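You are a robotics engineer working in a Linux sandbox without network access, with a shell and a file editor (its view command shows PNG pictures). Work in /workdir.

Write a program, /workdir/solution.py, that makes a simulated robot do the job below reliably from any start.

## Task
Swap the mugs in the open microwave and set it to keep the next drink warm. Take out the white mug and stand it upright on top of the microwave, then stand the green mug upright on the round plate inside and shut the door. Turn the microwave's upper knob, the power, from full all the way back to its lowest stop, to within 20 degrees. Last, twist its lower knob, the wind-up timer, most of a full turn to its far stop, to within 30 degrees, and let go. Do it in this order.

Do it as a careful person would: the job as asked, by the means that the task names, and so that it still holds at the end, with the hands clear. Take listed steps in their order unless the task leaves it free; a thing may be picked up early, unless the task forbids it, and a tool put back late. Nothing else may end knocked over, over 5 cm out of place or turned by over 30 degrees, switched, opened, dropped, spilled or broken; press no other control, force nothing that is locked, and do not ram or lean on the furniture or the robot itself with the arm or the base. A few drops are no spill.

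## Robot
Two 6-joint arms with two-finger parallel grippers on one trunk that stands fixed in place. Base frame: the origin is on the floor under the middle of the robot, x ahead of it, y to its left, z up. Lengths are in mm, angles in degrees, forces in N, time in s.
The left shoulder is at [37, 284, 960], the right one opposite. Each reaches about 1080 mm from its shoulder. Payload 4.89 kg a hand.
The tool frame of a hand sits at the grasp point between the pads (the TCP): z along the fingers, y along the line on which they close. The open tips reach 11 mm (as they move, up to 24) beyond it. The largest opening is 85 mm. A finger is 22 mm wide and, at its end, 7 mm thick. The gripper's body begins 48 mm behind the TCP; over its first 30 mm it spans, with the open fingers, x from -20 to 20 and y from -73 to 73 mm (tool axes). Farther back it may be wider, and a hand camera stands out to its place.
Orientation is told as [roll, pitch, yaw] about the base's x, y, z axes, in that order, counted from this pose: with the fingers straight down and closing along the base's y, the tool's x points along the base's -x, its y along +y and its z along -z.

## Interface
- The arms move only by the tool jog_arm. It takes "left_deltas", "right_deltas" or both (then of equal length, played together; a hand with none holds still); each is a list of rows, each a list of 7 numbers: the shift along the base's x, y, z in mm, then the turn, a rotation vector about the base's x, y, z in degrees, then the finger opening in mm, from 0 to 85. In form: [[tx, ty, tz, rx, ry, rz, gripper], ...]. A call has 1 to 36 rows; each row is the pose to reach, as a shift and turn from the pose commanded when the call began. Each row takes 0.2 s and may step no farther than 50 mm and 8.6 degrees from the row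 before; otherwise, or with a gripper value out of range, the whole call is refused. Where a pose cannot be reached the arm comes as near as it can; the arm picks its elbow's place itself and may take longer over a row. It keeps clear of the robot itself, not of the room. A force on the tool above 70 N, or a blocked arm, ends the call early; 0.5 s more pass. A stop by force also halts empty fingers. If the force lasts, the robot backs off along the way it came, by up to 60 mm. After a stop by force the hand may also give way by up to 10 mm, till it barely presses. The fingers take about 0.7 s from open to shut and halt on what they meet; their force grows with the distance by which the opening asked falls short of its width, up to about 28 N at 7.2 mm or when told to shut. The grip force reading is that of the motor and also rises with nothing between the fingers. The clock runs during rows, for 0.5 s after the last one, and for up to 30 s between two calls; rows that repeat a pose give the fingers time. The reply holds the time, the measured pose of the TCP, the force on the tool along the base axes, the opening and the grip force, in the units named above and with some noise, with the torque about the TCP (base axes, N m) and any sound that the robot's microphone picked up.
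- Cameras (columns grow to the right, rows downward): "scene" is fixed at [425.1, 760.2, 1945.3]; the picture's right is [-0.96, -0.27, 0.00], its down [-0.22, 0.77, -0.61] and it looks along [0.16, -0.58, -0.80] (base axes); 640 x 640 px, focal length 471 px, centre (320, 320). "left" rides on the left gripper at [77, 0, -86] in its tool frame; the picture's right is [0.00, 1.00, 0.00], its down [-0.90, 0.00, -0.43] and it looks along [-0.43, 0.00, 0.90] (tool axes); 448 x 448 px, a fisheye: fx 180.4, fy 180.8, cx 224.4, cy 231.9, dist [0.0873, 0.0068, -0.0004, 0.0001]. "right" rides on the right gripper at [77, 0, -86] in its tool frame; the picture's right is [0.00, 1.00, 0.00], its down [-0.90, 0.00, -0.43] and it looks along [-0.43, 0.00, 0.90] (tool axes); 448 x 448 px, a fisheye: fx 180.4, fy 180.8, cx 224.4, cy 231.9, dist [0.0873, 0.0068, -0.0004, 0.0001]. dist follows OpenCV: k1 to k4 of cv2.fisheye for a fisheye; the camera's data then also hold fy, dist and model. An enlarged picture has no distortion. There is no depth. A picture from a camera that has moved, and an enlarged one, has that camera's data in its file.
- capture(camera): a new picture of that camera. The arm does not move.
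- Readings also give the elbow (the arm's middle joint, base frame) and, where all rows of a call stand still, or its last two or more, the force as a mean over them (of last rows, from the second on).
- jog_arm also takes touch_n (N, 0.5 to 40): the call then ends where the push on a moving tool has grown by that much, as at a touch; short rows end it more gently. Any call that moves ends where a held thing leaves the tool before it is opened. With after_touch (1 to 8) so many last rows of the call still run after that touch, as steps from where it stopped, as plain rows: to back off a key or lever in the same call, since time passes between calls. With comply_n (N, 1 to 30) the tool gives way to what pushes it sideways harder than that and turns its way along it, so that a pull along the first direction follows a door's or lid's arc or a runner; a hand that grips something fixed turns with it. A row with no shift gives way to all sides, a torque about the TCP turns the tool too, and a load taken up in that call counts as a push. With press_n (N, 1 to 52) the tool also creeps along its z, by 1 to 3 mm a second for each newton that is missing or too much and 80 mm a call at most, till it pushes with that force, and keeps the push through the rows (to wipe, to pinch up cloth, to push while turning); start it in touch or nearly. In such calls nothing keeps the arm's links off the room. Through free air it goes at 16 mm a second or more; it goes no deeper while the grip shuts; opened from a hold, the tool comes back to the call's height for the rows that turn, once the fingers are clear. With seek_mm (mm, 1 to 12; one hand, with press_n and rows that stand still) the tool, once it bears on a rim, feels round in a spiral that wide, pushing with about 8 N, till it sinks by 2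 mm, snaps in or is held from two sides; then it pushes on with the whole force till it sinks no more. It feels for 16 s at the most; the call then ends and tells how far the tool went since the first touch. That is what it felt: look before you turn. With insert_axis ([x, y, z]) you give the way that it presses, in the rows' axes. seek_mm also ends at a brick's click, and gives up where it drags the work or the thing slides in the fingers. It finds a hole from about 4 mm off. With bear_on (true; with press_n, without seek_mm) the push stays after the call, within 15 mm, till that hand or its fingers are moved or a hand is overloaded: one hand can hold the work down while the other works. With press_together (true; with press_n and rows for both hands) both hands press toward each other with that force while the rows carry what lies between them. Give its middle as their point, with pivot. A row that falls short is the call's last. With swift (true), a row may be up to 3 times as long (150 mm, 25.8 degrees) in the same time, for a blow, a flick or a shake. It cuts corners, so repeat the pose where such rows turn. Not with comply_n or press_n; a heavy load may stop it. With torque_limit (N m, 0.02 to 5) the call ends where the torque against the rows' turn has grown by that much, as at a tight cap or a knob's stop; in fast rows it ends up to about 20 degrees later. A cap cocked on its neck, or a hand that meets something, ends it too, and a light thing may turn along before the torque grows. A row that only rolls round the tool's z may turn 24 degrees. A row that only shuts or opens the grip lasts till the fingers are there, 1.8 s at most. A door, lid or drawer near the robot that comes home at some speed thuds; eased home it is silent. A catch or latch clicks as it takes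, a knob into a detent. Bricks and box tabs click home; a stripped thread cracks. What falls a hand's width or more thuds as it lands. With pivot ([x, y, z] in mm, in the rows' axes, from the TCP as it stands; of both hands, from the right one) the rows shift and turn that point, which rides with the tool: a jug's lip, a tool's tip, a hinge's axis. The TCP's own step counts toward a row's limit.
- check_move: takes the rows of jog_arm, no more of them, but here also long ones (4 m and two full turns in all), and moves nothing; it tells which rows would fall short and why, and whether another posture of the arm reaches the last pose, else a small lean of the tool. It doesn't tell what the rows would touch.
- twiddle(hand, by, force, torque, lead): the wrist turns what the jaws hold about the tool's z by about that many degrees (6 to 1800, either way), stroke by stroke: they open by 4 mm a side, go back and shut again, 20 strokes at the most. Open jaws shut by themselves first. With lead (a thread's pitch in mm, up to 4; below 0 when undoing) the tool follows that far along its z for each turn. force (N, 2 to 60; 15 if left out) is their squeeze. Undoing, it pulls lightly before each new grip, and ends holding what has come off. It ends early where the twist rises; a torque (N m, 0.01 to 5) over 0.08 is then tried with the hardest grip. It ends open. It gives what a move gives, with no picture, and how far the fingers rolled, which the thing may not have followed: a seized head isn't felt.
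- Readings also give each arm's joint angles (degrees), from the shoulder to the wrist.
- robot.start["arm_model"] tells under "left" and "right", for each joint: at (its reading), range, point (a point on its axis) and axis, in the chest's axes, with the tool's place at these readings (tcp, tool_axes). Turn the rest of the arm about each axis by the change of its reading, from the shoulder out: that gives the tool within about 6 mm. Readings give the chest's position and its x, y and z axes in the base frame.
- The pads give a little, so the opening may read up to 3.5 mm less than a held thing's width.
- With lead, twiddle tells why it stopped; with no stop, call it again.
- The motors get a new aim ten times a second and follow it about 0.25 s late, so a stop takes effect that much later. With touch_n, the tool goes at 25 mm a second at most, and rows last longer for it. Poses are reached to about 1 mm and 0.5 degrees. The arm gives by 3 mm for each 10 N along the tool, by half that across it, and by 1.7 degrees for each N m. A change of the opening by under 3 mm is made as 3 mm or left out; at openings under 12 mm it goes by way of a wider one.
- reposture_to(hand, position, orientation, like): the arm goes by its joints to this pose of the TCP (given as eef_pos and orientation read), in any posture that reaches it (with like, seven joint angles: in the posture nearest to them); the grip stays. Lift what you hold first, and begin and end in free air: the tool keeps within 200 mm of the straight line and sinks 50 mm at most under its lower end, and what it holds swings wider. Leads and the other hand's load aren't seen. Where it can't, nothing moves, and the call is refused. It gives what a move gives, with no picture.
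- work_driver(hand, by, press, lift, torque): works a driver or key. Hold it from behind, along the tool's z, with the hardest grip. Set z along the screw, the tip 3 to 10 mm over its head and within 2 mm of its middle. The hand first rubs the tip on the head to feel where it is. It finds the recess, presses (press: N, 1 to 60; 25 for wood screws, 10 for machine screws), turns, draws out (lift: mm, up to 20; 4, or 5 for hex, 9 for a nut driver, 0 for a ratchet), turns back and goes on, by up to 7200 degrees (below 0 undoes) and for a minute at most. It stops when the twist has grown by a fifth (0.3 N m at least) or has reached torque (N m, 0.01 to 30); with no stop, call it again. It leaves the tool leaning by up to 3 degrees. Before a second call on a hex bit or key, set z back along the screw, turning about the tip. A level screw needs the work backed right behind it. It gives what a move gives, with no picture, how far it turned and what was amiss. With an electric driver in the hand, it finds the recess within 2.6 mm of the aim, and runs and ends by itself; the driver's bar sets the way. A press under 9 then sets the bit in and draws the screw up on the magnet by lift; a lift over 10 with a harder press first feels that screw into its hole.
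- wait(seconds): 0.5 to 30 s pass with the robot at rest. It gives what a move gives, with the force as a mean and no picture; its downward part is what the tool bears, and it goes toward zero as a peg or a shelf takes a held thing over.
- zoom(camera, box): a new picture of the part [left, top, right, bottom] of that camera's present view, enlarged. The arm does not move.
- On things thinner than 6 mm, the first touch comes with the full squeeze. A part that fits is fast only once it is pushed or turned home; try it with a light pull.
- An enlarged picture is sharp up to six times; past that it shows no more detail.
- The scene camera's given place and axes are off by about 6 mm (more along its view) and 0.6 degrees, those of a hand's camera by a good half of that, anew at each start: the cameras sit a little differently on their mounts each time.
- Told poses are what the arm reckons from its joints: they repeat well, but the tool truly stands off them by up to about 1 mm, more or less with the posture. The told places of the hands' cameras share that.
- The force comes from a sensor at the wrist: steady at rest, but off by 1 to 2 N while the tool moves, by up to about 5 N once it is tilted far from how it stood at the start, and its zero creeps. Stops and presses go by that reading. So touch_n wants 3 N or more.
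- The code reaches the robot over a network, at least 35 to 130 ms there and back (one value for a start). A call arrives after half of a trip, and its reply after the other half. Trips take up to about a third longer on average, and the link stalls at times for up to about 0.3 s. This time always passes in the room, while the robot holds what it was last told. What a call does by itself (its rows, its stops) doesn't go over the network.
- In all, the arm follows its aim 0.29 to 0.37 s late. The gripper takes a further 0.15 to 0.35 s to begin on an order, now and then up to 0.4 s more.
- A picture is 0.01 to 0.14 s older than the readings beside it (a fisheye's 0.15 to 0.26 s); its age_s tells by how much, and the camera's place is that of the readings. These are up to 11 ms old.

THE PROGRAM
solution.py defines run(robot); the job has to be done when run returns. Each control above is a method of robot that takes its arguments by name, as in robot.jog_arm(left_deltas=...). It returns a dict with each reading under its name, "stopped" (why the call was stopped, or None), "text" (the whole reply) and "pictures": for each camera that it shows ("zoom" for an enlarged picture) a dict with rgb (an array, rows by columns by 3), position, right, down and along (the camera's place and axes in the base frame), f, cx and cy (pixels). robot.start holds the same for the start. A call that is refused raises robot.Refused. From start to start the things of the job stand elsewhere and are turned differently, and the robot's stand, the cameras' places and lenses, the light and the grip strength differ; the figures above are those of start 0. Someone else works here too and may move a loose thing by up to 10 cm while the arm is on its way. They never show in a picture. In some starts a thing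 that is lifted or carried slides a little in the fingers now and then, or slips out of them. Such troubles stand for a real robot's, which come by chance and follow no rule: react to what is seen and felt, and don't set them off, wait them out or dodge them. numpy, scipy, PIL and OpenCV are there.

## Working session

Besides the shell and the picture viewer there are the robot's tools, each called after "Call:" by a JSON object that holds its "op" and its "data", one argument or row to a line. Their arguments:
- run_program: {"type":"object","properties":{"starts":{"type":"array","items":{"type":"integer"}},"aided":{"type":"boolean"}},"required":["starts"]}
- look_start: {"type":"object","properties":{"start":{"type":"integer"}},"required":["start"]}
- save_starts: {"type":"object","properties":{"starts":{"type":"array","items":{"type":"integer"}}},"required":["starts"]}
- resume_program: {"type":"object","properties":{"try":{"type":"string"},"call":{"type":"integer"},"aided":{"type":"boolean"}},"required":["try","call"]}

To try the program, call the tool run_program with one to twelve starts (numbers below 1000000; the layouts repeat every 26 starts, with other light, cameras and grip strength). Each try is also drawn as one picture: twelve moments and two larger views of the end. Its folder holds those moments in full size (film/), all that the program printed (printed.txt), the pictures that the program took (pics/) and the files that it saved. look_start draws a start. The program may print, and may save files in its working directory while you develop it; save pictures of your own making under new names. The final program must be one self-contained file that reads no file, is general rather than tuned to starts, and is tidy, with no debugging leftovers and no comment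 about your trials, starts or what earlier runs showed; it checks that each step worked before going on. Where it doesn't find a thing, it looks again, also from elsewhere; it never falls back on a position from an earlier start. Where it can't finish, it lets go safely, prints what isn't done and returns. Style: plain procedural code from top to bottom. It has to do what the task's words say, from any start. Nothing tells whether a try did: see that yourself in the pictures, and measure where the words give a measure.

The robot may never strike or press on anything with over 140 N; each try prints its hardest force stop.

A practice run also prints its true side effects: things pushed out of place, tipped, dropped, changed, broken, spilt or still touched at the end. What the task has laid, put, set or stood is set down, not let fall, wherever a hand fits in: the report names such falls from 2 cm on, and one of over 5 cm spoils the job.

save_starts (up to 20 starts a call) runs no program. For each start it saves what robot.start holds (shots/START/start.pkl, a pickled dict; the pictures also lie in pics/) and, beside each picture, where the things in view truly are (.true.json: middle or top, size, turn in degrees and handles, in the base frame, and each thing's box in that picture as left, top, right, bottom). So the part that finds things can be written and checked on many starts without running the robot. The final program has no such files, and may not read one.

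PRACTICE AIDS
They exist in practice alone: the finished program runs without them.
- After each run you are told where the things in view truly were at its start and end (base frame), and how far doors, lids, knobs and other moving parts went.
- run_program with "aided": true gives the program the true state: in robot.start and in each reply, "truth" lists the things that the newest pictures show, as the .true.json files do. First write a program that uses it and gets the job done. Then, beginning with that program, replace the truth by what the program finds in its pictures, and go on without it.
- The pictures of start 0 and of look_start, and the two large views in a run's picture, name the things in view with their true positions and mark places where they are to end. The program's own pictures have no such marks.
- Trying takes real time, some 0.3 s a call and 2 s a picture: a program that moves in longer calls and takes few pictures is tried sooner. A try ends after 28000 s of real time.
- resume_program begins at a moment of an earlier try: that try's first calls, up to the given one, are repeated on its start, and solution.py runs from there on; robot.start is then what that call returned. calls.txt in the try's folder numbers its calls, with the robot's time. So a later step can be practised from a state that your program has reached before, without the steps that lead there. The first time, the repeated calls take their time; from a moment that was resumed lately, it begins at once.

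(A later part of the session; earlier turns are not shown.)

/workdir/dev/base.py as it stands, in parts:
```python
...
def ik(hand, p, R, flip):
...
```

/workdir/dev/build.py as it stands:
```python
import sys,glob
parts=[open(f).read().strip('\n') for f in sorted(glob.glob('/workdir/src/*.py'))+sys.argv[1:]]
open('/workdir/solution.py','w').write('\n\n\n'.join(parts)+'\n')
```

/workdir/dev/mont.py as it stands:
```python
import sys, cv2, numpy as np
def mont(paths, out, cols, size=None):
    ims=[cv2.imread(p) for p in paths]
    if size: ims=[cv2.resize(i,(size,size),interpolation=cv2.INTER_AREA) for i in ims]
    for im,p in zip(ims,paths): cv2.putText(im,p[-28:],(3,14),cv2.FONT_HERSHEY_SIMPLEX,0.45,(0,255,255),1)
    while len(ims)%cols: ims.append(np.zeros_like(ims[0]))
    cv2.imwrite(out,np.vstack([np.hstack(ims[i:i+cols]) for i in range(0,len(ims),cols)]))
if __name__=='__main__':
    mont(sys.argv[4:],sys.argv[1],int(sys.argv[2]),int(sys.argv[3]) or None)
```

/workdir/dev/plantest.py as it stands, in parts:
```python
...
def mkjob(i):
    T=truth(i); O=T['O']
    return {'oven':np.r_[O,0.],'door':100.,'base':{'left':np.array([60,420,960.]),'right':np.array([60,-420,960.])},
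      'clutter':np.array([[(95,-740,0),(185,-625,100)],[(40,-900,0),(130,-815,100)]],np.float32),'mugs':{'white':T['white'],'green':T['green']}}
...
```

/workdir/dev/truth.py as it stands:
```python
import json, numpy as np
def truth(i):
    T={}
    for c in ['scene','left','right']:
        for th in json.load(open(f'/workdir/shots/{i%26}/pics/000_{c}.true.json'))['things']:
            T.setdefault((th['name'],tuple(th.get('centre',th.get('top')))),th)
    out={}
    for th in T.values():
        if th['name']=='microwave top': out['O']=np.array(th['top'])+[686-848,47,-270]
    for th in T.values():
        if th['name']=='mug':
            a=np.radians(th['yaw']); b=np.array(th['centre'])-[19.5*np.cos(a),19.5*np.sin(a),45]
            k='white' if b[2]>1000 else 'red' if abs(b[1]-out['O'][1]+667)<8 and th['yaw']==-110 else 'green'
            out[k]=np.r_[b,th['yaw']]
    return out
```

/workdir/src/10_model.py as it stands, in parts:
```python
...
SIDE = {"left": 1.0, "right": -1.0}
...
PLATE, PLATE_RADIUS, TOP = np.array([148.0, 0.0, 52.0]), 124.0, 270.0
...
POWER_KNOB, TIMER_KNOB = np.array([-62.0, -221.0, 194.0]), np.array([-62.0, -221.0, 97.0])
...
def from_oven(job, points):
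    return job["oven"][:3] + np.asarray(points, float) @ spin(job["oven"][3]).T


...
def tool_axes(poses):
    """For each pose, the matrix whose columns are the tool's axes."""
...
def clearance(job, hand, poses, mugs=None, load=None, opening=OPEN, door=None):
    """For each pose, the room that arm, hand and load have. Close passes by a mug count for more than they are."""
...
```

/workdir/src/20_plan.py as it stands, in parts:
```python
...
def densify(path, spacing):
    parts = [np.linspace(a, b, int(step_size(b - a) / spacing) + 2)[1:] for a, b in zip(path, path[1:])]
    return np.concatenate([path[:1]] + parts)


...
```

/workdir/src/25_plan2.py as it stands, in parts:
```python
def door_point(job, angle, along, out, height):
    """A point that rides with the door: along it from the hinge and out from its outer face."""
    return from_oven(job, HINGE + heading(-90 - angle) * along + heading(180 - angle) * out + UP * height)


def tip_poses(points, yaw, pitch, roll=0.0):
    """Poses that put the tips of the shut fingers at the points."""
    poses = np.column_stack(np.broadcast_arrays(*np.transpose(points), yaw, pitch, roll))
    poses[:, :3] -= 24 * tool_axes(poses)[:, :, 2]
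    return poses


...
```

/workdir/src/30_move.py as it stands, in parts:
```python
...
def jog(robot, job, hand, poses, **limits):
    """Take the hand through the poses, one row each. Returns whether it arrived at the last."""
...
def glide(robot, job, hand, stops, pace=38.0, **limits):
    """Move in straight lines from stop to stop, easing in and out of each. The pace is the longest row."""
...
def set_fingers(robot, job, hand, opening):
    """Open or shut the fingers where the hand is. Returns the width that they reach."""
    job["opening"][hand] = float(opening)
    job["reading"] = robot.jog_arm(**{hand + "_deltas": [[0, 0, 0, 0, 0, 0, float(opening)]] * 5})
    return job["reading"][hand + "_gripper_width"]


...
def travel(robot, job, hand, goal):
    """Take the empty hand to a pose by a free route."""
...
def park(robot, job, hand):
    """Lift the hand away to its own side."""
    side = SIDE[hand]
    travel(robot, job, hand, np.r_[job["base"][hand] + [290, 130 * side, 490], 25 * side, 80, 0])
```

View /workdir/runs/009_start10/film.png

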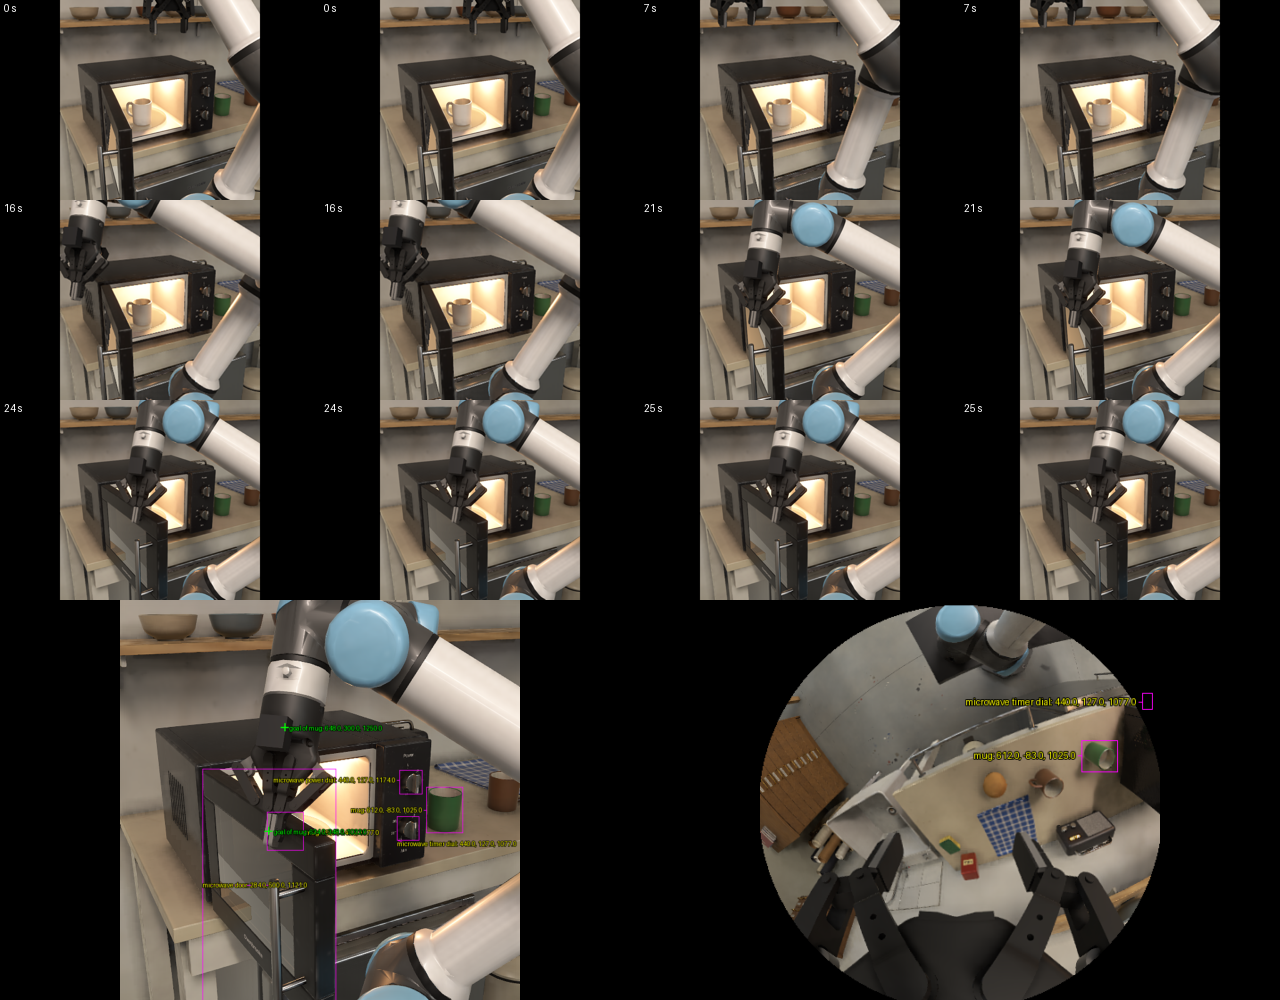

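```bash
cd /workdir; export OMP_NUM_THREADS=1 OPENBLAS_NUM_THREADS=1; cat > dev/t1.py <<'E'
import sys; sys.path.insert(0,'/workdir/dev')
from plantest import *
exec(open('/workdir/src/25_plan2.py').read())
from base import ik
np.set_printoptions(linewidth=200,suppress=True,precision=0)
job=mkjob(10); job['mugs']={}
angle=np.array([112,100,90,85,80,75,70,65,60,50,40.])
for along,pitch,yaw in [(130,50,105),(130,50,120),(170,50,105),(210,50,105),(170,45,105),(90,50,105),(250,50,105),(250,45,105)]:
    lean = np.maximum(np.cos(np.radians(180 - angle - yaw)), 0) / np.tan(np.radians(pitch))
    arcs = tip_poses(door_point(job, angle, along, 14 + 30 * lean[:, None], TOP - 22), yaw*1., pitch*1.)
    Q=np.array([ik('left',p[:3],tool_axes(p),False) for p in arcs])
    print(along,pitch,yaw,-Q[:,0],Q[:,5].max(),Q[:,6].max(),clearance(job,'left',arcs,opening=0.,door=0.))
E
python dev/t1.py; grep -n "joint" runs/009_start10/printed.txt | head -3 | cut -c1-200
```

```text
130 50 105 [28. 25. 22. 20. 18. 16. 14. 11.  9.  4. -0.] 129.9935734168468 109.38502600655957 [57. 64. 65. 66. 68. 69. 69. 68. 65. 57. 44.]
130 50 120 [27. 24. 22. 20. 19. 17. 15. 13. 11.  7.  3.] 129.91942705830502 123.72163095381259 [26. 36. 43. 45. 47. 48. 48. 47. 45. 38. 28.]
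170 50 105 [34. 31. 26. 23. 20. 16. 12.  9.  5. -1. -6.] 129.99121272092066 116.31491871858913 [ 89.  99. 104. 103. 103. 106. 107. 104. 100.  87.  69.]
210 50 105 [ 43.  38.  31.  27.  22.  16.  11.   6.   1.  -7. -12.] 129.9872554934571 123.61977796396938 [ 97.  73.  64.  64.  66.  72.  81.  92. 105. 111.  81.]
170 45 105 [31. 28. 23. 20. 17. 13. 10.  6.  3. -3. -8.] 134.9772974915117 121.20929310785569 [ 81.  93. 101. 104. 106. 106. 105. 103. 100.  90.  72.]
90 50 105 [23. 21. 19. 18. 17. 16. 14. 13. 11.  8.  5.] 129.99696772615604 103.02503575517399 [21. 30. 27. 27. 29. 31. 31. 32. 31. 26. 18.]
250 50 105 [ 53.  49.  39.  33.  25.  17.   9.   2.  -4. -13. -19.] 129.97983705605733 131.03790810264664 [ 65.  35.  24.  25.  30.  40.  53.  68.  86. 128.  97.]
250 45 105 [ 49.  44.  34.  28.  20.  12.   5.  -2.  -7. -16. -21.] 134.93445308811204 135.77027727288583 [ 67.  39.  30.  32.  38.  48.  61.  77.  96. 126.  97.]
2:park 2.6 [349.8, 550.3, 1450.0] [0.0, -10.1, 24.9] F [0.5, -0.7, -0.5] M [0.13, 0.06, 0.01] w 85.1 None ["left joints allow a turn about the tool's z of: [140.0, -200.0]"]
3:park 6.8 [350.1, -550.3, 1450.1] [0.1, -10.1, -24.9] F [0.5, 0.8, -0.1] M [-0.11, 0.07, 0.0] w 85.1 None ["right joints allow a turn about the tool's z of: [200.0, -140.0]"]
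6:above 16.2 [209.3, 643.5, 1319.7] [0.2, -24.8, 135.0] F [-1.5, 2.3, 1.0] M [-0.32, -0.24, 0.03] w 0.0 None ["left joints allow a turn about the tool's z of: [240.0, -100.0]"]
```

```bash
cd /workdir; export OMP_NUM_THREADS=1 OPENBLAS_NUM_THREADS=1; cat > dev/x_common.py <<'E'
def say(job,hand,tag):
    r=job['reading']
    extra=[l[:70] for l in r['text'].split('\n') if not l.startswith(('time','left_','right_','chest','head','left joints','right joints','stopped'))]
    print(tag,r['time'],r[hand+'_eef_pos'],'q',r[hand+'_joint angles'],'F',r[hand+'_contact_force'],'M',r[hand+'_moment'],'w',r[hand+'_gripper_width'],(r['stopped'] or '')[:90],extra)
def true_job(robot):
    s=robot.start
    top=[t for t in s['truth'] if t['name']=='microwave top'][0]['top']
    return {'oven':np.r_[np.array(top)+[-162,47,-270],0.],'door':100.,'base':{'left':np.array([60,420,960.]),'right':np.array([60,-420,960.])},
      'clutter':np.array([[(0,-900,0),(400,-300,100)]],np.float32),'mugs':{},'reading':s,'opening':{'left':85.,'right':85.},
      'pose':{h:np.r_[s[h+'_eef_pos'],0,90,0] for h in SIDE}}
def now(robot,word,camera='scene'):
    return [(t['name'][10:],t.get('now')) for t in robot.capture(camera=camera)['truth'] if word in t['name']]
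E
cat > dev/x_door.py <<'E'
def run(robot):
    job=true_job(robot)
    for h in SIDE: park(robot,job,h)
    hand='left'
    angle=np.arange(112,30,-4.); along,pitch,yaw=170,50.,105.
    lean = np.maximum(np.cos(np.radians(180 - angle - yaw)), 0) / np.tan(np.radians(pitch))
    arc = tip_poses(door_point(job, angle, along, 14 + 30 * lean[:, None], TOP - 22), yaw, pitch)
    set_fingers(robot,job,hand,0)
    travel(robot,job,hand,arc[0]+[0,0,70,0,0,0]); say(job,hand,'above')
    glide(robot,job,hand,arc[0],20); say(job,hand,'down')
    for k in range(1,len(arc)):
        ok=glide(robot,job,hand,arc[k],8,touch_n=6); say(job,hand,f'arc {angle[k]}')
        if not ok or k%4==0: print(now(robot,'door'))
        if not ok: break
E
python dev/build.py dev/x_common.py dev/x_door.py
```

```text
(no output)
```

Call:
{"op": "run_program", "data": {
  "starts": [10],
  "aided": true
}}

```text
start 10: the program ran to its end; ended at 30 s after 15 calls; force stops 0; side effects: micro door is still touched; picture: runs/010_start10/film.png
truly, at the start (base frame, mm): mug middle [590.0, 348.0, 1077.0], turned 34.0 degrees; microwave top top [648.0, 300.0, 1250.0], turned -90.0 degrees; mug middle [612.0, -83.0, 1025.0], turned 37.0 degrees; microwave plate top [634.0, 348.0, 1032.0], turned -90.0 degrees; microwave door middle [282.0, 544.0, 1121.0], turned to 100.0 degrees (shut 0.0, open 100.0); microwave power dial middle [440.0, 127.0, 1174.0], turned to 180.0 degrees (shut 0.0, open 180.0); microwave timer dial middle [440.0, 127.0, 1077.0], turned to 0.0 degrees (shut 0.0, open 300.0); mug middle [624.0, -337.0, 1025.0], turned -110.0 degrees; bread roll middle [573.0, -510.0, 1007.0]; radio tuning knob middle [911.0, -269.0, 1036.0], turned to 0.0 degrees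 (shut 0.0, open 270.0); radio volume knob middle [911.0, -222.0, 1036.0], turned to 0.0 degrees (shut 0.0, open 270.0)
truly, at the end (base frame, mm): mug middle [590.0, 348.0, 1077.0], turned 34.0 degrees; microwave top top [648.0, 300.0, 1250.0], turned -90.0 degrees; mug middle [612.0, -83.0, 1025.0], turned 37.0 degrees; microwave plate top [634.0, 348.0, 1032.0], turned -90.0 degrees; microwave door middle [285.0, 494.0, 1121.0], turned to 83.2 degrees (shut 0.0, open 100.0); microwave power dial middle [440.0, 127.0, 1174.0], turned to 180.0 degrees (shut 0.0, open 180.0); microwave timer dial middle [440.0, 127.0, 1077.0], turned to 0.0 degrees (shut 0.0, open 300.0); microwave turntable middle [634.0, 348.0, 1028.0], turned to -0.0 degrees (shut 0.0, open 90.0)
truly, parts that move: microwave door turns from 0 (shut) to 100 (open) degrees: 100 at the start, 83.2 to 100 on the way, 83.2 at the end; microwave power dial turns from 0 (shut) to 180 (open) degrees: 180 at the start, 180 to 180 on the way, 180 at the end; microwave timer dial turns from 0 (shut) to 300 (open) degrees: 0 at the start, 0 to 0 on the way, 0 at the end; radio tuning knob turns from 0 (shut) to 270 (open) degrees: 0 at the start, 0 to 0 on the way, 0 at the end; radio volume knob turns from 0 (shut) to 270 (open) degrees: 0 at the start, 0 to 0 on the way, 0 at the end; microwave turntable turns from 0 (shut) to 90 (open) degrees: -0 at the start, -0 to -0 on the way, -0 at the end
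above 14.6 [313.3, 608.3, 1316.5] q [-34.1, -27.8, 0.0, 97.1, 84.6, 127.8, 65.8] F [-1.7, 2.2, 1.5] M [-0.36, -0.24, -0.14] w 0.0  []
down 16.8 [312.6, 608.4, 1246.0] q [-34.5, -30.8, 0.0, 109.1, 94.0, 127.2, 65.4] F [-1.7, 2.8, 1.5] M [-0.42, -0.24, -0.14] w 0.0  []
arc 108.0 18.4 [307.2, 598.8, 1247.3] q [-33.3, -31.4, 0.0, 108.8, 91.6, 127.7, 66.9] F [-1.7, 2.5, 1.2] M [-0.36, -0.22, -0.15] w 0.0  []
arc 104.0 20.0 [302.3, 589.7, 1245.6] q [-32.1, -32.8, 0.0, 109.7, 91.1, 128.1, 67.6] F [-1.8, 2.5, 1.1] M [-0.36, -0.22, -0.15] w 0.0  []
arc 100.0 21.6 [296.7, 579.3, 1246.5] q [-30.8, -33.7, 0.0, 109.5, 88.9, 128.1, 69.9] F [-1.4, 2.9, 0.7] M [-0.37, -0.17, -0.11] w 0.0  []
arc 96.0 23.2 [293.0, 567.6, 1246.7] q [-28.8, -34.0, 0.0, 109.1, 86.1, 128.6, 72.4] F [-1.4, 3.0, 0.3] M [-0.29, -0.19, -0.12] w 0.0  []
[('door', 98.1)]
arc 92.0 25.0 [288.9, 557.6, 1246.5] q [-27.1, -34.6, 0.0, 109.0, 84.1, 128.9, 74.5] F [-1.3, 2.9, 0.7] M [-0.31, -0.17, -0.12] w 0.0  []
arc 88.0 26.6 [287.3, 545.2, 1245.8] q [-24.6, -34.9, 0.0, 108.8, 82.0, 129.2, 77.0] F [-2.1, 2.2, 0.9] M [-0.29, -0.24, -0.18] w 0.0  []
arc 84.0 28.1 [284.5, 534.7, 1247.2] q [-22.5, -35.2, 0.0, 108.4, 79.8, 129.5, 80.4] F [-1.8, 3.0, 1.2] M [-0.38, -0.21, -0.14] w 0.0  []
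arc 80.0 29.9 [283.8, 523.9, 1246.3] q [-20.1, -34.6, 0.0, 107.5, 76.9, 129.7, 83.5] F [-1.3, 2.7, 0.9] M [-0.31, -0.18, -0.12] w 0.0 stopped in row 4 (left hand): the force on the tool changed by as much as was asked; the c ['the left upper arm leant on something, up to 7 N']
[('door', 83.2)]
```

```bash
cd /workdir; cut -c1-330 runs/010_start10/printed.txt
```

```text
above 14.6 [313.3, 608.3, 1316.5] q [-34.1, -27.8, 0.0, 97.1, 84.6, 127.8, 65.8] F [-1.7, 2.2, 1.5] M [-0.36, -0.24, -0.14] w 0.0  []
down 16.8 [312.6, 608.4, 1246.0] q [-34.5, -30.8, 0.0, 109.1, 94.0, 127.2, 65.4] F [-1.7, 2.8, 1.5] M [-0.42, -0.24, -0.14] w 0.0  []
arc 108.0 18.4 [307.2, 598.8, 1247.3] q [-33.3, -31.4, 0.0, 108.8, 91.6, 127.7, 66.9] F [-1.7, 2.5, 1.2] M [-0.36, -0.22, -0.15] w 0.0  []
arc 104.0 20.0 [302.3, 589.7, 1245.6] q [-32.1, -32.8, 0.0, 109.7, 91.1, 128.1, 67.6] F [-1.8, 2.5, 1.1] M [-0.36, -0.22, -0.15] w 0.0  []
arc 100.0 21.6 [296.7, 579.3, 1246.5] q [-30.8, -33.7, 0.0, 109.5, 88.9, 128.1, 69.9] F [-1.4, 2.9, 0.7] M [-0.37, -0.17, -0.11] w 0.0  []
arc 96.0 23.2 [293.0, 567.6, 1246.7] q [-28.8, -34.0, 0.0, 109.1, 86.1, 128.6, 72.4] F [-1.4, 3.0, 0.3] M [-0.29, -0.19, -0.12] w 0.0  []
[('door', 98.1)]
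arc 92.0 25.0 [288.9, 557.6, 1246.5] q [-27.1, -34.6, 0.0, 109.0, 84.1, 128.9, 74.5] F [-1.3, 2.9, 0.7] M [-0.31, -0.17, -0.12] w 0.0  []
arc 88.0 26.6 [287.3, 545.2, 1245.8] q [-24.6, -34.9, 0.0, 108.8, 82.0, 129.2, 77.0] F [-2.1, 2.2, 0.9] M [-0.29, -0.24, -0.18] w 0.0  []
arc 84.0 28.1 [284.5, 534.7, 1247.2] q [-22.5, -35.2, 0.0, 108.4, 79.8, 129.5, 80.4] F [-1.8, 3.0, 1.2] M [-0.38, -0.21, -0.14] w 0.0  []
arc 80.0 29.9 [283.8, 523.9, 1246.3] q [-20.1, -34.6, 0.0, 107.5, 76.9, 129.7, 83.5] F [-1.3, 2.7, 0.9] M [-0.31, -0.18, -0.12] w 0.0 stopped in row 4 (left hand): the force on the tool changed by as much as was asked; the c ['the left upper arm leant on something, up to 7 N']
[('door', 83.2)]
```

```bash
cd /workdir; export OMP_NUM_THREADS=1 OPENBLAS_NUM_THREADS=1; cat > dev/t1.py <<'E'
import sys; sys.path.insert(0,'/workdir/dev')
from plantest import *
exec(open('/workdir/src/25_plan2.py').read())
from base import ik
np.set_printoptions(linewidth=200,suppress=True,precision=0)
job=mkjob(10); job['mugs']={}
angle=np.array([112,106,100,95,90,85,80,70,60,50,40.,20,7])
for along,pitch,yaw in [(300,45,80),(300,40,80),(300,35,80),(300,35,65),(300,30,75),(330,40,75),(260,35,70)]:
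    lean = np.maximum(np.cos(np.radians(180 - angle - yaw)), 0) / np.tan(np.radians(pitch))
    arcs = tip_poses(door_point(job, angle, along, 14 + 30 * lean[:, None], TOP - 22), yaw*1., pitch*1.)
    Q=[ik('right',p[:3],tool_axes(p),False) for p in arcs]
    print(along,pitch,yaw,[None if q is None else round(q[3]) for q in Q],clearance(job,'right',arcs,opening=0.,door=0.))
p=np.array([-70,270,1460,-90,90,0.]); print(ik('left',p[:3],tool_axes(p),False),clearance(job,'left',p[None]))
E
python dev/t1.py
```

```text
300 45 80 [None, None, None, None, None, 24, 37, 54, 66, 75, 82, 86, 83] [-48. -48. -48. -48. -48.  50. 101. 153. 165. 152. 131.  37.   1.]
300 40 80 [None, None, None, None, 16, 33, 43, 59, 71, 80, 86, 91, 88] [-48. -48. -48. -48.  17.  82. 125. 149. 157. 146. 132.  36.   1.]
300 35 80 [None, None, None, None, 25, 38, 48, 63, 74, 83, 90, 95, 92] [-48. -48. -48. -48.  51. 103. 140. 140. 150. 142. 132.  34.   1.]
300 35 65 [None, None, None, None, 17, 33, 44, 61, 73, 83, 90, 96, 94] [-48. -48. -48. -48.  19.  86. 114. 123. 139. 130. 137.  45.   4.]
300 30 75 [None, None, None, None, 27, 40, 50, 65, 77, 87, 94, 99, 97] [-48. -48. -48. -48.  61. 112. 130. 139. 154. 145. 138.  35.   5.]
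330 40 75 [None, None, None, None, 15, 33, 45, 62, 74, 84, 91, 96, 93] [-48. -48. -48. -48.  13.  85. 120. 131. 134. 131. 147.  58.   9.]
260 35 70 [None, None, None, None, 19, 33, 43, 58, 69, 78, 84, 89, 88] [-48. -48. -48. -48.  29.  85. 124. 135. 137. 135. 120.  27.   6.]
[ 88. -20.   0.  49.  29.  90.  -2.] [33.]
```

```bash
cd /workdir; export OMP_NUM_THREADS=1 OPENBLAS_NUM_THREADS=1; cat > dev/x_door.py <<'E'
def arc_of(job,angle,along,pitch,yaw):
    lean = np.maximum(np.cos(np.radians(180 - angle - yaw)), 0) / np.tan(np.radians(pitch))
    return tip_poses(door_point(job, angle, along, 14 + 30 * lean[:, None], TOP - 22), yaw, pitch)
def run(robot):
    job=true_job(robot)
    for h in SIDE: park(robot,job,h)
    hand='left'
    arc=arc_of(job,np.arange(112,82,-4.),170,50.,105.)
    set_fingers(robot,job,hand,0)
    travel(robot,job,hand,arc[0]+[0,0,70,0,0,0]); say(job,hand,'above')
    glide(robot,job,hand,arc[0],20)
    jog(robot,job,hand,densify(arc,6)[1:],touch_n=6); say(job,hand,'pushed'); print(now(robot,'door'))
    glide(robot,job,hand,job['pose'][hand]+[0,20,150,0,0,0],20)
    job['door']=86.
    travel(robot,job,hand,np.array([-70,270,1460,-90,90,0.])); say(job,hand,'tucked'); print(now(robot,'door'))
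    hand='right'
    angle=np.arange(88,30,-4.)
    arc=arc_of(job,angle,300,38.,80.)
    set_fingers(robot,job,hand,0)
    travel(robot,job,hand,arc[0]+[0,-10,45,0,0,0]); say(job,hand,'above')
    for k in range(len(arc)):
        ok=glide(robot,job,hand,arc[k],8,touch_n=6); say(job,hand,f'arc {angle[k]}')
        if not ok or k%4==0: print(now(robot,'door'))
        if not ok: break
E
python dev/build.py dev/x_common.py dev/x_door.py
```

```text
(no output)
```

Call:
{"op": "run_program", "data": {
  "starts": [10],
  "aided": true
}}

```text
start 10: the program ran to its end; ended at 85 s after 33 calls; force stops 0; side effects: none; picture: runs/011_start10/film.png
truly, at the start (base frame, mm): mug middle [590.0, 348.0, 1077.0], turned 34.0 degrees; microwave top top [648.0, 300.0, 1250.0], turned -90.0 degrees; mug middle [612.0, -83.0, 1025.0], turned 37.0 degrees; microwave plate top [634.0, 348.0, 1032.0], turned -90.0 degrees; microwave door middle [282.0, 544.0, 1121.0], turned to 100.0 degrees (shut 0.0, open 100.0); microwave power dial middle [440.0, 127.0, 1174.0], turned to 180.0 degrees (shut 0.0, open 180.0); microwave timer dial middle [440.0, 127.0, 1077.0], turned to 0.0 degrees (shut 0.0, open 300.0); mug middle [624.0, -337.0, 1025.0], turned -110.0 degrees; bread roll middle [573.0, -510.0, 1007.0]; radio tuning knob middle [911.0, -269.0, 1036.0], turned to 0.0 degrees (shut 0.0, open 270.0); radio volume knob middle [911.0, -222.0, 1036.0], turned to 0.0 degrees (shut 0.0, open 270.0)
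truly, at the end (base frame, mm): mug middle [590.0, 348.0, 1077.0], turned 34.0 degrees; microwave top top [648.0, 300.0, 1250.0], turned -90.0 degrees; mug middle [612.0, -83.0, 1025.0], turned 37.0 degrees; microwave plate top [634.0, 348.0, 1032.0], turned -90.0 degrees; microwave door middle [384.0, 370.0, 1121.0], turned to 28.5 degrees (shut 0.0, open 100.0); microwave power dial middle [440.0, 127.0, 1174.0], turned to 180.0 degrees (shut 0.0, open 180.0); microwave timer dial middle [440.0, 127.0, 1077.0], turned to 0.0 degrees (shut 0.0, open 300.0); microwave turntable middle [634.0, 348.0, 1028.0], turned to -0.0 degrees (shut 0.0, open 90.0)
truly, parts that move: microwave door turns from 0 (shut) to 100 (open) degrees: 100 at the start, 28.5 to 100 on the way, 28.5 at the end; microwave power dial turns from 0 (shut) to 180 (open) degrees: 180 at the start, 180 to 180 on the way, 180 at the end; microwave timer dial turns from 0 (shut) to 300 (open) degrees: 0 at the start, 0 to 0 on the way, 0 at the end; radio tuning knob turns from 0 (shut) to 270 (open) degrees: 0 at the start, 0 to 0 on the way, 0 at the end; radio volume knob turns from 0 (shut) to 270 (open) degrees: 0 at the start, 0 to 0 on the way, 0 at the end; microwave turntable turns from 0 (shut) to 90 (open) degrees: -0 at the start, -0 to -0 on the way, -0 at the end
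4.0, 1246.3] q [-22.7, -35.0, 0.0, 108.1, 79.3, 129.1, 80.3] F [-1.4, 2.6, 0.4] M [-0.29, -0.17, -0.12] w 0.0  []
[('door', 86.0)]
tucked 37.7 [-69.9, 269.7, 1460.2] q [88.8, -19.7, 0.0, 48.9, 29.0, 90.2, -1.0] F [0.2, -0.5, 0.3] M [0.1, 0.04, -0.01] w 0.0  []
[('door', 86.0)]
above 52.1 [149.0, 540.8, 1287.8] q [76.0, 51.5, 0.0, 18.7, 122.3, 87.2, -2.6] F [-1.3, 0.5, -1.3] M [0.07, -0.2, -0.23] w 0.0  []
arc 88.0 55.1 [149.2, 550.1, 1243.2] q [75.9, 50.3, 0.0, 27.9, 130.4, 86.5, -2.5] F [-2.0, 0.7, -1.4] M [0.07, -0.24, -0.32] w 0.0  []
[('door', 86.0)]
arc 84.0 57.5 [147.3, 529.2, 1242.7] q [75.9, 45.3, 0.0, 36.5, 133.4, 87.1, -2.5] F [-1.0, 0.3, -0.3] M [0.02, -0.14, -0.18] w 0.0  []
arc 80.0 59.5 [146.0, 506.3, 1243.2] q [75.3, 40.5, 0.0, 45.0, 137.1, 86.0, -2.8] F [-1.5, -0.2, -1.2] M [0.17, -0.23, -0.25] w 0.0  []
arc 76.0 61.5 [147.9, 484.5, 1242.3] q [74.9, 36.4, 0.0, 52.1, 140.5, 86.1, -3.0] F [-1.7, 1.2, -1.7] M [0.04, -0.22, -0.31] w 0.0  []
arc 72.0 63.5 [150.7, 461.8, 1242.5] q [74.1, 32.7, 0.0, 58.1, 142.7, 85.0, -3.8] F [-1.9, 0.2, -1.5] M [0.14, -0.24, -0.28] w 0.0  []
[('door', 70.3)]
arc 68.0 65.7 [155.5, 440.8, 1243.3] q [73.4, 29.5, 0.0, 62.8, 144.0, 85.3, -4.4] F [-1.2, 1.0, 0.3] M [0.06, -0.3, -0.26] w 0.0  []
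arc 64.0 67.8 [160.5, 418.2, 1242.1] q [72.2, 26.1, 0.0, 68.2, 146.0, 83.8, -4.6] F [-2.1, 1.0, -1.1] M [0.01, -0.24, -0.32] w 0.0  []
arc 60.0 69.8 [169.2, 396.4, 1242.9] q [70.9, 23.1, 0.0, 72.4, 147.1, 82.8, -5.4] F [-1.8, 1.4, -1.4] M [0.03, -0.24, -0.3] w 0.0  []
arc 56.0 71.9 [179.0, 376.7, 1243.5] q [69.2, 20.4, 0.0, 76.0, 147.9, 81.1, -6.8] F [-2.2, 0.7, -0.7] M [0.0, -0.25, -0.32] w 0.0  []
[('door', 53.8)]
arc 52.0 74.1 [190.3, 356.0, 1242.5] q [67.7, 17.8, 0.0, 79.6, 148.7, 80.6, -7.8] F [-1.8, 0.9, -2.0] M [0.09, -0.25, -0.31] w 0.0  []
arc 48.0 76.2 [202.4, 336.5, 1242.9] q [65.7, 15.4, 0.0, 82.8, 149.3, 78.8, -8.7] F [-1.7, 1.2, -1.5] M [0.06, -0.25, -0.29] w 0.0  []
arc 44.0 78.2 [216.4, 318.1, 1242.6] q [63.6, 13.2, 0.0, 85.8, 150.3, 77.2, -10.1] F [-1.7, 0.6, -1.7] M [0.09, -0.24, -0.29] w 0.0  []
arc 40.0 80.2 [232.6, 301.3, 1242.9] q [61.3, 11.4, 0.0, 87.6, 149.5, 75.3, -11.7] F [-2.3, 0.6, -1.7] M [0.09, -0.26, -0.34] w 0.0  []
[('door', 37.0)]
arc 36.0 82.6 [249.2, 284.9, 1243.3] q [58.9, 9.8, 0.0, 89.4, 149.2, 73.8, -13.6] F [-2.0, 0.7, -0.6] M [0.01, -0.25, -0.31] w 0.0  []
arc 32.0 84.7 [267.7, 270.0, 1241.7] q [56.2, 8.5, 0.0, 91.1, 149.1, 71.4, -15.1] F [-2.2, 0.3, -2.5] M [0.2, -0.29, -0.34] w 0.0  []
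```

```bash
cd /workdir; export OMP_NUM_THREADS=1 OPENBLAS_NUM_THREADS=1; tail -4 runs/009_start0/calls.txt; cat > dev/x_knob.py <<'E'
def run(robot):
    s=robot.wait(seconds=0.5)
    job={'oven':np.array([686,247,980,0.]),'door':0.,'base':{'left':np.array([60,420,960.]),'right':np.array([60,-420,960.])},
      'clutter':np.array([[(0,-900,0),(400,-300,100)]],np.float32),'mugs':{},'reading':s,'opening':{'left':0.,'right':85.},
      'pose':{h:np.r_[s[h+'_eef_pos'],25*SIDE[h],80,0] for h in SIDE}}
    hand='left'
    def at(knob,depth,roll,pitch=0.): return tip_poses(from_oven(job,[knob+[depth,0,0]]),0.,pitch,roll)[0]
    def look(knob):
        c=robot.capture(camera=hand); p=c['pictures'][hand]
        print([(t['name'][10:],t.get('now')) for t in c['truth'] if 'dial' in t['name']])
        d=from_oven(job,knob)-p['position']; x,y,z=d@p['right'],d@p['down'],d@p['along']
        t=np.arctan2(np.hypot(x,y),z); u,v=p['cx']+p['f']*t*x/np.hypot(x,y),p['cy']+p['f']*t*y/np.hypot(x,y)
        robot.zoom(camera=hand,box=[int(u-50),int(v-50),int(u+50),int(v+50)])
    set_fingers(robot,job,hand,85)
    travel(robot,job,hand,at(POWER_KNOB,-90,0)+[0,0,50,0,0,0]); robot.wait(seconds=0.5); look(POWER_KNOB)
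    set_fingers(robot,job,hand,26)
    glide(robot,job,hand,at(POWER_KNOB,-15,0),20); say(job,hand,'pre')
    glide(robot,job,hand,at(POWER_KNOB,16,0),8,touch_n=4); say(job,hand,'touch')
    glide(robot,job,hand,at(POWER_KNOB,8,0),8)
    set_fingers(robot,job,hand,0); say(job,hand,'grip')
    for roll in (-10,-30,-60,-90,-120):
        glide(robot,job,hand,at(POWER_KNOB,8,roll),30); say(job,hand,f'roll{roll}')
    set_fingers(robot,job,hand,26)
    glide(robot,job,hand,np.array([at(POWER_KNOB,-8,-120),at(POWER_KNOB,-8,60),at(POWER_KNOB,8,60)]),38); say(job,hand,'again')
    print(now(robot,'dial',hand))
    set_fingers(robot,job,hand,0); say(job,hand,'grip')
    jog(robot,job,hand,np.array([at(POWER_KNOB,8,r) for r in np.arange(57,-30,-3)]),torque_limit=0.2); say(job,hand,'to stop'); print(job['pose'][hand])
    print(now(robot,'dial',hand))
    set_fingers(robot,job,hand,26); say(job,hand,'open')
    glide(robot,job,hand,np.array([at(POWER_KNOB,-20,job['pose'][hand][5]),at(POWER_KNOB,-90,0)+[0,0,50,0,0,0]]),38)
    set_fingers(robot,job,hand,85); look(POWER_KNOB)
    glide(robot,job,hand,at(TIMER_KNOB,-90,0)+[0,0,50,0,0,0]); robot.wait(seconds=0.5); look(TIMER_KNOB)
    set_fingers(robot,job,hand,26)
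    glide(robot,job,hand,np.array([at(TIMER_KNOB,-15,0),at(TIMER_KNOB,8,0)]),20)
    set_fingers(robot,job,hand,0); say(job,hand,'grip')
    for roll in (10,30,90,150):
        glide(robot,job,hand,at(TIMER_KNOB,8,roll),30); say(job,hand,f'roll{roll}')
    set_fingers(robot,job,hand,26); print(now(robot,'dial',hand))
    glide(robot,job,hand,np.array([at(TIMER_KNOB,-8,150),at(TIMER_KNOB,-8,-30),at(TIMER_KNOB,8,-30)]),38); say(job,hand,'again')
    print(now(robot,'dial',hand))
    set_fingers(robot,job,hand,0); say(job,hand,'grip')
    jog(robot,job,hand,np.array([at(TIMER_KNOB,8,r) for r in np.arange(-27,150,3)]),torque_limit=0.2); say(job,hand,'to stop'); print(job['pose'][hand])
    print(now(robot,'dial',hand))
    set_fingers(robot,job,hand,26); say(job,hand,'open')
    glide(robot,job,hand,np.array([at(TIMER_KNOB,-20,job['pose'][hand][5]),at(TIMER_KNOB,-90,0)+[0,0,50,0,0,0]]),38)
    set_fingers(robot,job,hand,85); look(TIMER_KNOB); say(job,hand,'end')
    job['reading']=robot.wait(seconds=30); look(TIMER_KNOB); say(job,hand,'end')
E
python dev/build.py dev/x_common.py dev/x_knob.py
```

```text
27 45.7 s jog_arm
28 45.8 s capture
29 45.9 s capture
30 50.8 s jog_arm
```

Call:
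{"op": "resume_program", "data": {
  "try": "009_start0",
  "call": 30,
  "aided": true
}}

```text
start 0: the program ran to its end; ended at 210 s after 56 calls; force stops 0; side effects: none; picture: runs/012_start0/film.png
truly, at the start (base frame, mm): mug middle [821.0, 254.0, 1077.0], turned 36.0 degrees; microwave top top [848.0, 200.0, 1250.0], turned -90.0 degrees; mug middle [843.0, -288.0, 1025.0], turned 45.0 degrees; microwave door middle [482.0, 444.0, 1121.0], turned to 100.0 degrees (shut 0.0, open 100.0); microwave power dial middle [640.0, 26.0, 1174.0], turned to 180.0 degrees (shut 0.0, open 180.0); microwave timer dial middle [640.0, 26.0, 1077.0], turned to 0.0 degrees (shut 0.0, open 300.0)
truly, at the end (base frame, mm): mug middle [844.0, 257.0, 1077.0], turned -74.0 degrees; microwave top top [848.0, 200.0, 1250.0], turned -90.0 degrees; mug middle [843.0, -288.0, 1025.0], turned 45.0 degrees; microwave door middle [668.0, 256.0, 1121.0], turned to 0.0 degrees (shut 0.0, open 100.0); microwave power dial middle [640.0, 26.0, 1174.0], turned to 0.0 degrees (shut 0.0, open 180.0); microwave timer dial middle [640.0, 26.0, 1077.0], turned to 296.0 degrees (shut 0.0, open 300.0)
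truly, parts that move: microwave door turns from 0 (shut) to 100 (open) degrees: 100 at the start, -0 to 100 on the way, 0 at the end; microwave power dial turns from 0 (shut) to 180 (open) degrees: 180 at the start, 0 to 180 on the way, 0 at the end; microwave timer dial turns from 0 (shut) to 300 (open) degrees: 0 at the start, 0 to 300 on the way, 296 at the end; microwave turntable turns from 0 (shut) to 90 (open) degrees: -0 at the start, -0 to 2768.7 on the way, 2768.7 at the end
dial', 0.0)]
grip 101.6 [607.7, 26.0, 1173.6] q [36.5, 26.6, 0.0, 106.0, 222.4, 126.1, -59.9] F [0.8, 1.5, 2.7] M [0.07, 0.36, -0.73] w 8.7  []
to stop 106.6 [607.8, 26.1, 1174.3] q [36.6, 26.7, 0.0, 105.8, 222.2, 126.7, 0.1] F [1.0, 2.9, 2.1] M [0.23, 0.1, -0.61] w 8.7 stopped in row 22 (left hand): the torque grew by the amount asked; the commanded pose is  ['heard: click']
[ 607.8   26.1 1174.3    0.     0.     0. ]
[('power dial', 0.0), ('timer dial', 0.0)]
open 108.9 [607.8, 26.1, 1174.2] q [36.6, 26.7, 0.0, 105.8, 222.4, 126.7, 0.5] F [1.0, 3.3, 2.3] M [0.06, 0.29, -0.49] w 26.1  []
[('power dial', 0.0), ('timer dial', 0.0)]
[('power dial', 0.0), ('timer dial', 0.0)]
grip 124.7 [607.6, 26.2, 1076.7] q [36.6, 37.2, 0.0, 108.1, 235.4, 126.6, -0.2] F [-1.5, 3.8, 2.1] M [-0.04, 0.61, -0.46] w 8.7  []
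roll10 126.4 [607.7, 26.0, 1076.8] q [36.7, 37.1, 0.0, 108.0, 235.0, 126.9, -9.4] F [-4.5, 5.6, 2.8] M [0.14, 0.05, -0.53] w 8.7  []
roll30 128.7 [607.7, 25.8, 1076.8] q [36.6, 37.0, 0.0, 108.1, 234.8, 126.7, -29.9] F [-3.3, 5.4, 2.8] M [-0.05, 0.7, -0.36] w 8.7  []
roll90 133.4 [607.6, 25.6, 1076.5] q [36.6, 37.0, 0.0, 108.2, 234.7, 126.5, -89.9] F [-5.0, 3.1, 2.5] M [0.02, 0.38, -0.55] w 8.7  []
roll150 138.2 [607.6, 25.9, 1076.0] q [36.6, 37.1, 0.0, 108.2, 235.0, 126.5, -149.8] F [-5.3, 2.7, -0.9] M [0.0, 0.19, -0.34] w 8.7  []
[('power dial', 0.0), ('timer dial', 149.6)]
again 152.3 [608.1, 26.2, 1077.1] q [36.6, 37.3, 0.0, 107.9, 235.5, 126.7, 29.5] F [0.7, 3.1, 2.3] M [0.06, 0.29, -0.48] w 25.5  []
[('power dial', 0.0), ('timer dial', 147.7)]
grip 154.7 [607.6, 26.7, 1076.9] q [36.6, 37.4, 0.0, 107.9, 235.7, 126.8, 29.9] F [-0.8, 6.0, 2.6] M [-0.03, 0.65, -0.63] w 8.7  []
to stop 166.4 [607.8, 25.7, 1076.0] q [36.7, 37.2, 0.0, 108.0, 235.1, 126.7, -120.2] F [0.8, 4.5, 2.8] M [-0.26, 0.49, -0.66] w 9.3 stopped in row 17 (left hand): the torque grew by the amount asked; the commanded pose is  []
[ 607.8   25.7 1076.     0.     0.   120.3]
[('power dial', 0.0), ('timer dial', 300.0)]
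open 168.9 [607.7, 25.7, 1076.1] q [36.7, 37.1, 0.0, 108.1, 234.9, 126.7, -120.6] F [1.2, 3.3, 3.2] M [0.06, 0.42, -0.5] w 26.1  []
[('power dial', 0.0), ('timer dial', 298.5)]
end 178.7 [510.3, 25.4, 1126.9] q [44.7, 26.6, 0.0, 116.5, 233.0, 134.7, 0.1] F [1.4, 3.0, 1.8] M [0.07, 0.22, -0.47] w 84.9  []
[('power dial', 0.0), ('timer dial', 296.0)]
end 209.5 [510.3, 25.4, 1126.9] q [44.7, 26.6, 0.0, 116.5, 233.0, 134.7, 0.1] F [1.2, 3.4, 2.0] M [0.07, 0.25, -0.52] w 84.9  []
```

```bash
cd /workdir; cut -c1-330 runs/012_start0/printed.txt; python dev/mont.py dev/m1.png 4 448 $(ls runs/012_start0/pics/*zoom.png) $(ls runs/012_start0/pics/*left.png | tail -3)
```

```text
[('power dial', 180.0), ('timer dial', 0.0)]
pre 66.5 [585.4, 26.4, 1174.4] q [38.2, 25.4, 0.0, 108.2, 223.8, 128.0, -0.2] F [1.0, 2.9, 2.7] M [0.06, 0.35, -0.44] w 26.1  []
touch 68.6 [608.3, 26.0, 1173.6] q [36.7, 27.1, 0.0, 105.5, 222.7, 127.1, -0.2] F [0.5, 3.4, 2.6] M [0.05, 0.31, -0.52] w 26.1 stopped in row 7 (left hand): the force on the tool changed by as much as was asked; the c []
grip 72.0 [607.8, 26.3, 1174.8] q [36.5, 26.8, 0.0, 105.8, 222.8, 126.5, -0.2] F [0.6, 4.5, 2.6] M [0.04, 0.59, -0.52] w 8.7  []
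roll-10 73.7 [607.9, 26.4, 1174.8] q [36.7, 26.9, 0.0, 105.6, 222.6, 126.9, 10.0] F [0.5, 6.3, 5.1] M [0.05, 0.29, -0.54] w 8.7  []
roll-30 76.0 [607.9, 26.9, 1174.5] q [36.5, 26.9, 0.0, 105.8, 223.0, 126.5, 30.1] F [-0.8, 9.0, 8.4] M [0.1, 0.28, -0.31] w 8.7  []
roll-60 79.0 [607.9, 27.3, 1174.1] q [36.6, 26.8, 0.0, 105.8, 222.5, 126.8, 60.0] F [-1.4, 10.4, 7.0] M [0.09, 0.09, -0.08] w 8.7  ['heard: click']
roll-90 81.9 [607.9, 27.5, 1173.1] q [36.6, 27.0, 0.0, 105.8, 223.1, 126.7, 89.8] F [-1.4, 17.0, 4.9] M [0.09, 0.28, -0.32] w 8.7  []
roll-120 84.8 [608.0, 27.2, 1172.3] q [36.7, 27.2, 0.0, 105.7, 223.1, 127.0, 119.7] F [-2.6, 19.1, 2.7] M [0.08, 0.52, -0.1] w 8.7  ['heard: click']
again 99.2 [607.7, 26.2, 1174.6] q [36.5, 26.7, 0.0, 105.9, 222.6, 126.3, -60.0] F [0.8, 3.3, 2.7] M [0.05, 0.36, -0.51] w 26.1  []
[('power dial', 60.0), ('timer dial', 0.0)]
grip 101.6 [607.7, 26.0, 1173.6] q [36.5, 26.6, 0.0, 106.0, 222.4, 126.1, -59.9] F [0.8, 1.5, 2.7] M [0.07, 0.36, -0.73] w 8.7  []
to stop 106.6 [607.8, 26.1, 1174.3] q [36.6, 26.7, 0.0, 105.8, 222.2, 126.7, 0.1] F [1.0, 2.9, 2.1] M [0.23, 0.1, -0.61] w 8.7 stopped in row 22 (left hand): the torque grew by the amount asked; the commanded pose is  ['heard: click']
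[ 607.8   26.1 1174.3    0.     0.     0. ]
[('power dial', 0.0), ('timer dial', 0.0)]
open 108.9 [607.8, 26.1, 1174.2] q [36.6, 26.7, 0.0, 105.8, 222.4, 126.7, 0.5] F [1.0, 3.3, 2.3] M [0.06, 0.29, -0.49] w 26.1  []
[('power dial', 0.0), ('timer dial', 0.0)]
[('power dial', 0.0), ('timer dial', 0.0)]
grip 124.7 [607.6, 26.2, 1076.7] q [36.6, 37.2, 0.0, 108.1, 235.4, 126.6, -0.2] F [-1.5, 3.8, 2.1] M [-0.04, 0.61, -0.46] w 8.7  []
roll10 126.4 [607.7, 26.0, 1076.8] q [36.7, 37.1, 0.0, 108.0, 235.0, 126.9, -9.4] F [-4.5, 5.6, 2.8] M [0.14, 0.05, -0.53] w 8.7  []
roll30 128.7 [607.7, 25.8, 1076.8] q [36.6, 37.0, 0.0, 108.1, 234.8, 126.7, -29.9] F [-3.3, 5.4, 2.8] M [-0.05, 0.7, -0.36] w 8.7  []
roll90 133.4 [607.6, 25.6, 1076.5] q [36.6, 37.0, 0.0, 108.2, 234.7, 126.5, -89.9] F [-5.0, 3.1, 2.5] M [0.02, 0.38, -0.55] w 8.7  []
roll150 138.2 [607.6, 25.9, 1076.0] q [36.6, 37.1, 0.0, 108.2, 235.0, 126.5, -149.8] F [-5.3, 2.7, -0.9] M [0.0, 0.19, -0.34] w 8.7  []
[('power dial', 0.0), ('timer dial', 149.6)]
again 152.3 [608.1, 26.2, 1077.1] q [36.6, 37.3, 0.0, 107.9, 235.5, 126.7, 29.5] F [0.7, 3.1, 2.3] M [0.06, 0.29, -0.48] w 25.5  []
[('power dial', 0.0), ('timer dial', 147.7)]
grip 154.7 [607.6, 26.7, 1076.9] q [36.6, 37.4, 0.0, 107.9, 235.7, 126.8, 29.9] F [-0.8, 6.0, 2.6] M [-0.03, 0.65, -0.63] w 8.7  []
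to stop 166.4 [607.8, 25.7, 1076.0] q [36.7, 37.2, 0.0, 108.0, 235.1, 126.7, -120.2] F [0.8, 4.5, 2.8] M [-0.26, 0.49, -0.66] w 9.3 stopped in row 17 (left hand): the torque grew by the amount asked; the commanded pose is  []
[ 607.8   25.7 1076.     0.     0.   120.3]
[('power dial', 0.0), ('timer dial', 300.0)]
open 168.9 [607.7, 25.7, 1076.1] q [36.7, 37.1, 0.0, 108.1, 234.9, 126.7, -120.6] F [1.2, 3.3, 3.2] M [0.06, 0.42, -0.5] w 26.1  []
[('power dial', 0.0), ('timer dial', 298.5)]
end 178.7 [510.3, 25.4, 1126.9] q [44.7, 26.6, 0.0, 116.5, 233.0, 134.7, 0.1] F [1.4, 3.0, 1.8] M [0.07, 0.22, -0.47] w 84.9  []
[('power dial', 0.0), ('timer dial', 296.0)]
end 209.5 [510.3, 25.4, 1126.9] q [44.7, 26.6, 0.0, 116.5, 233.0, 134.7, 0.1] F [1.2, 3.4, 2.0] M [0.07, 0.25, -0.52] w 84.9  []
```

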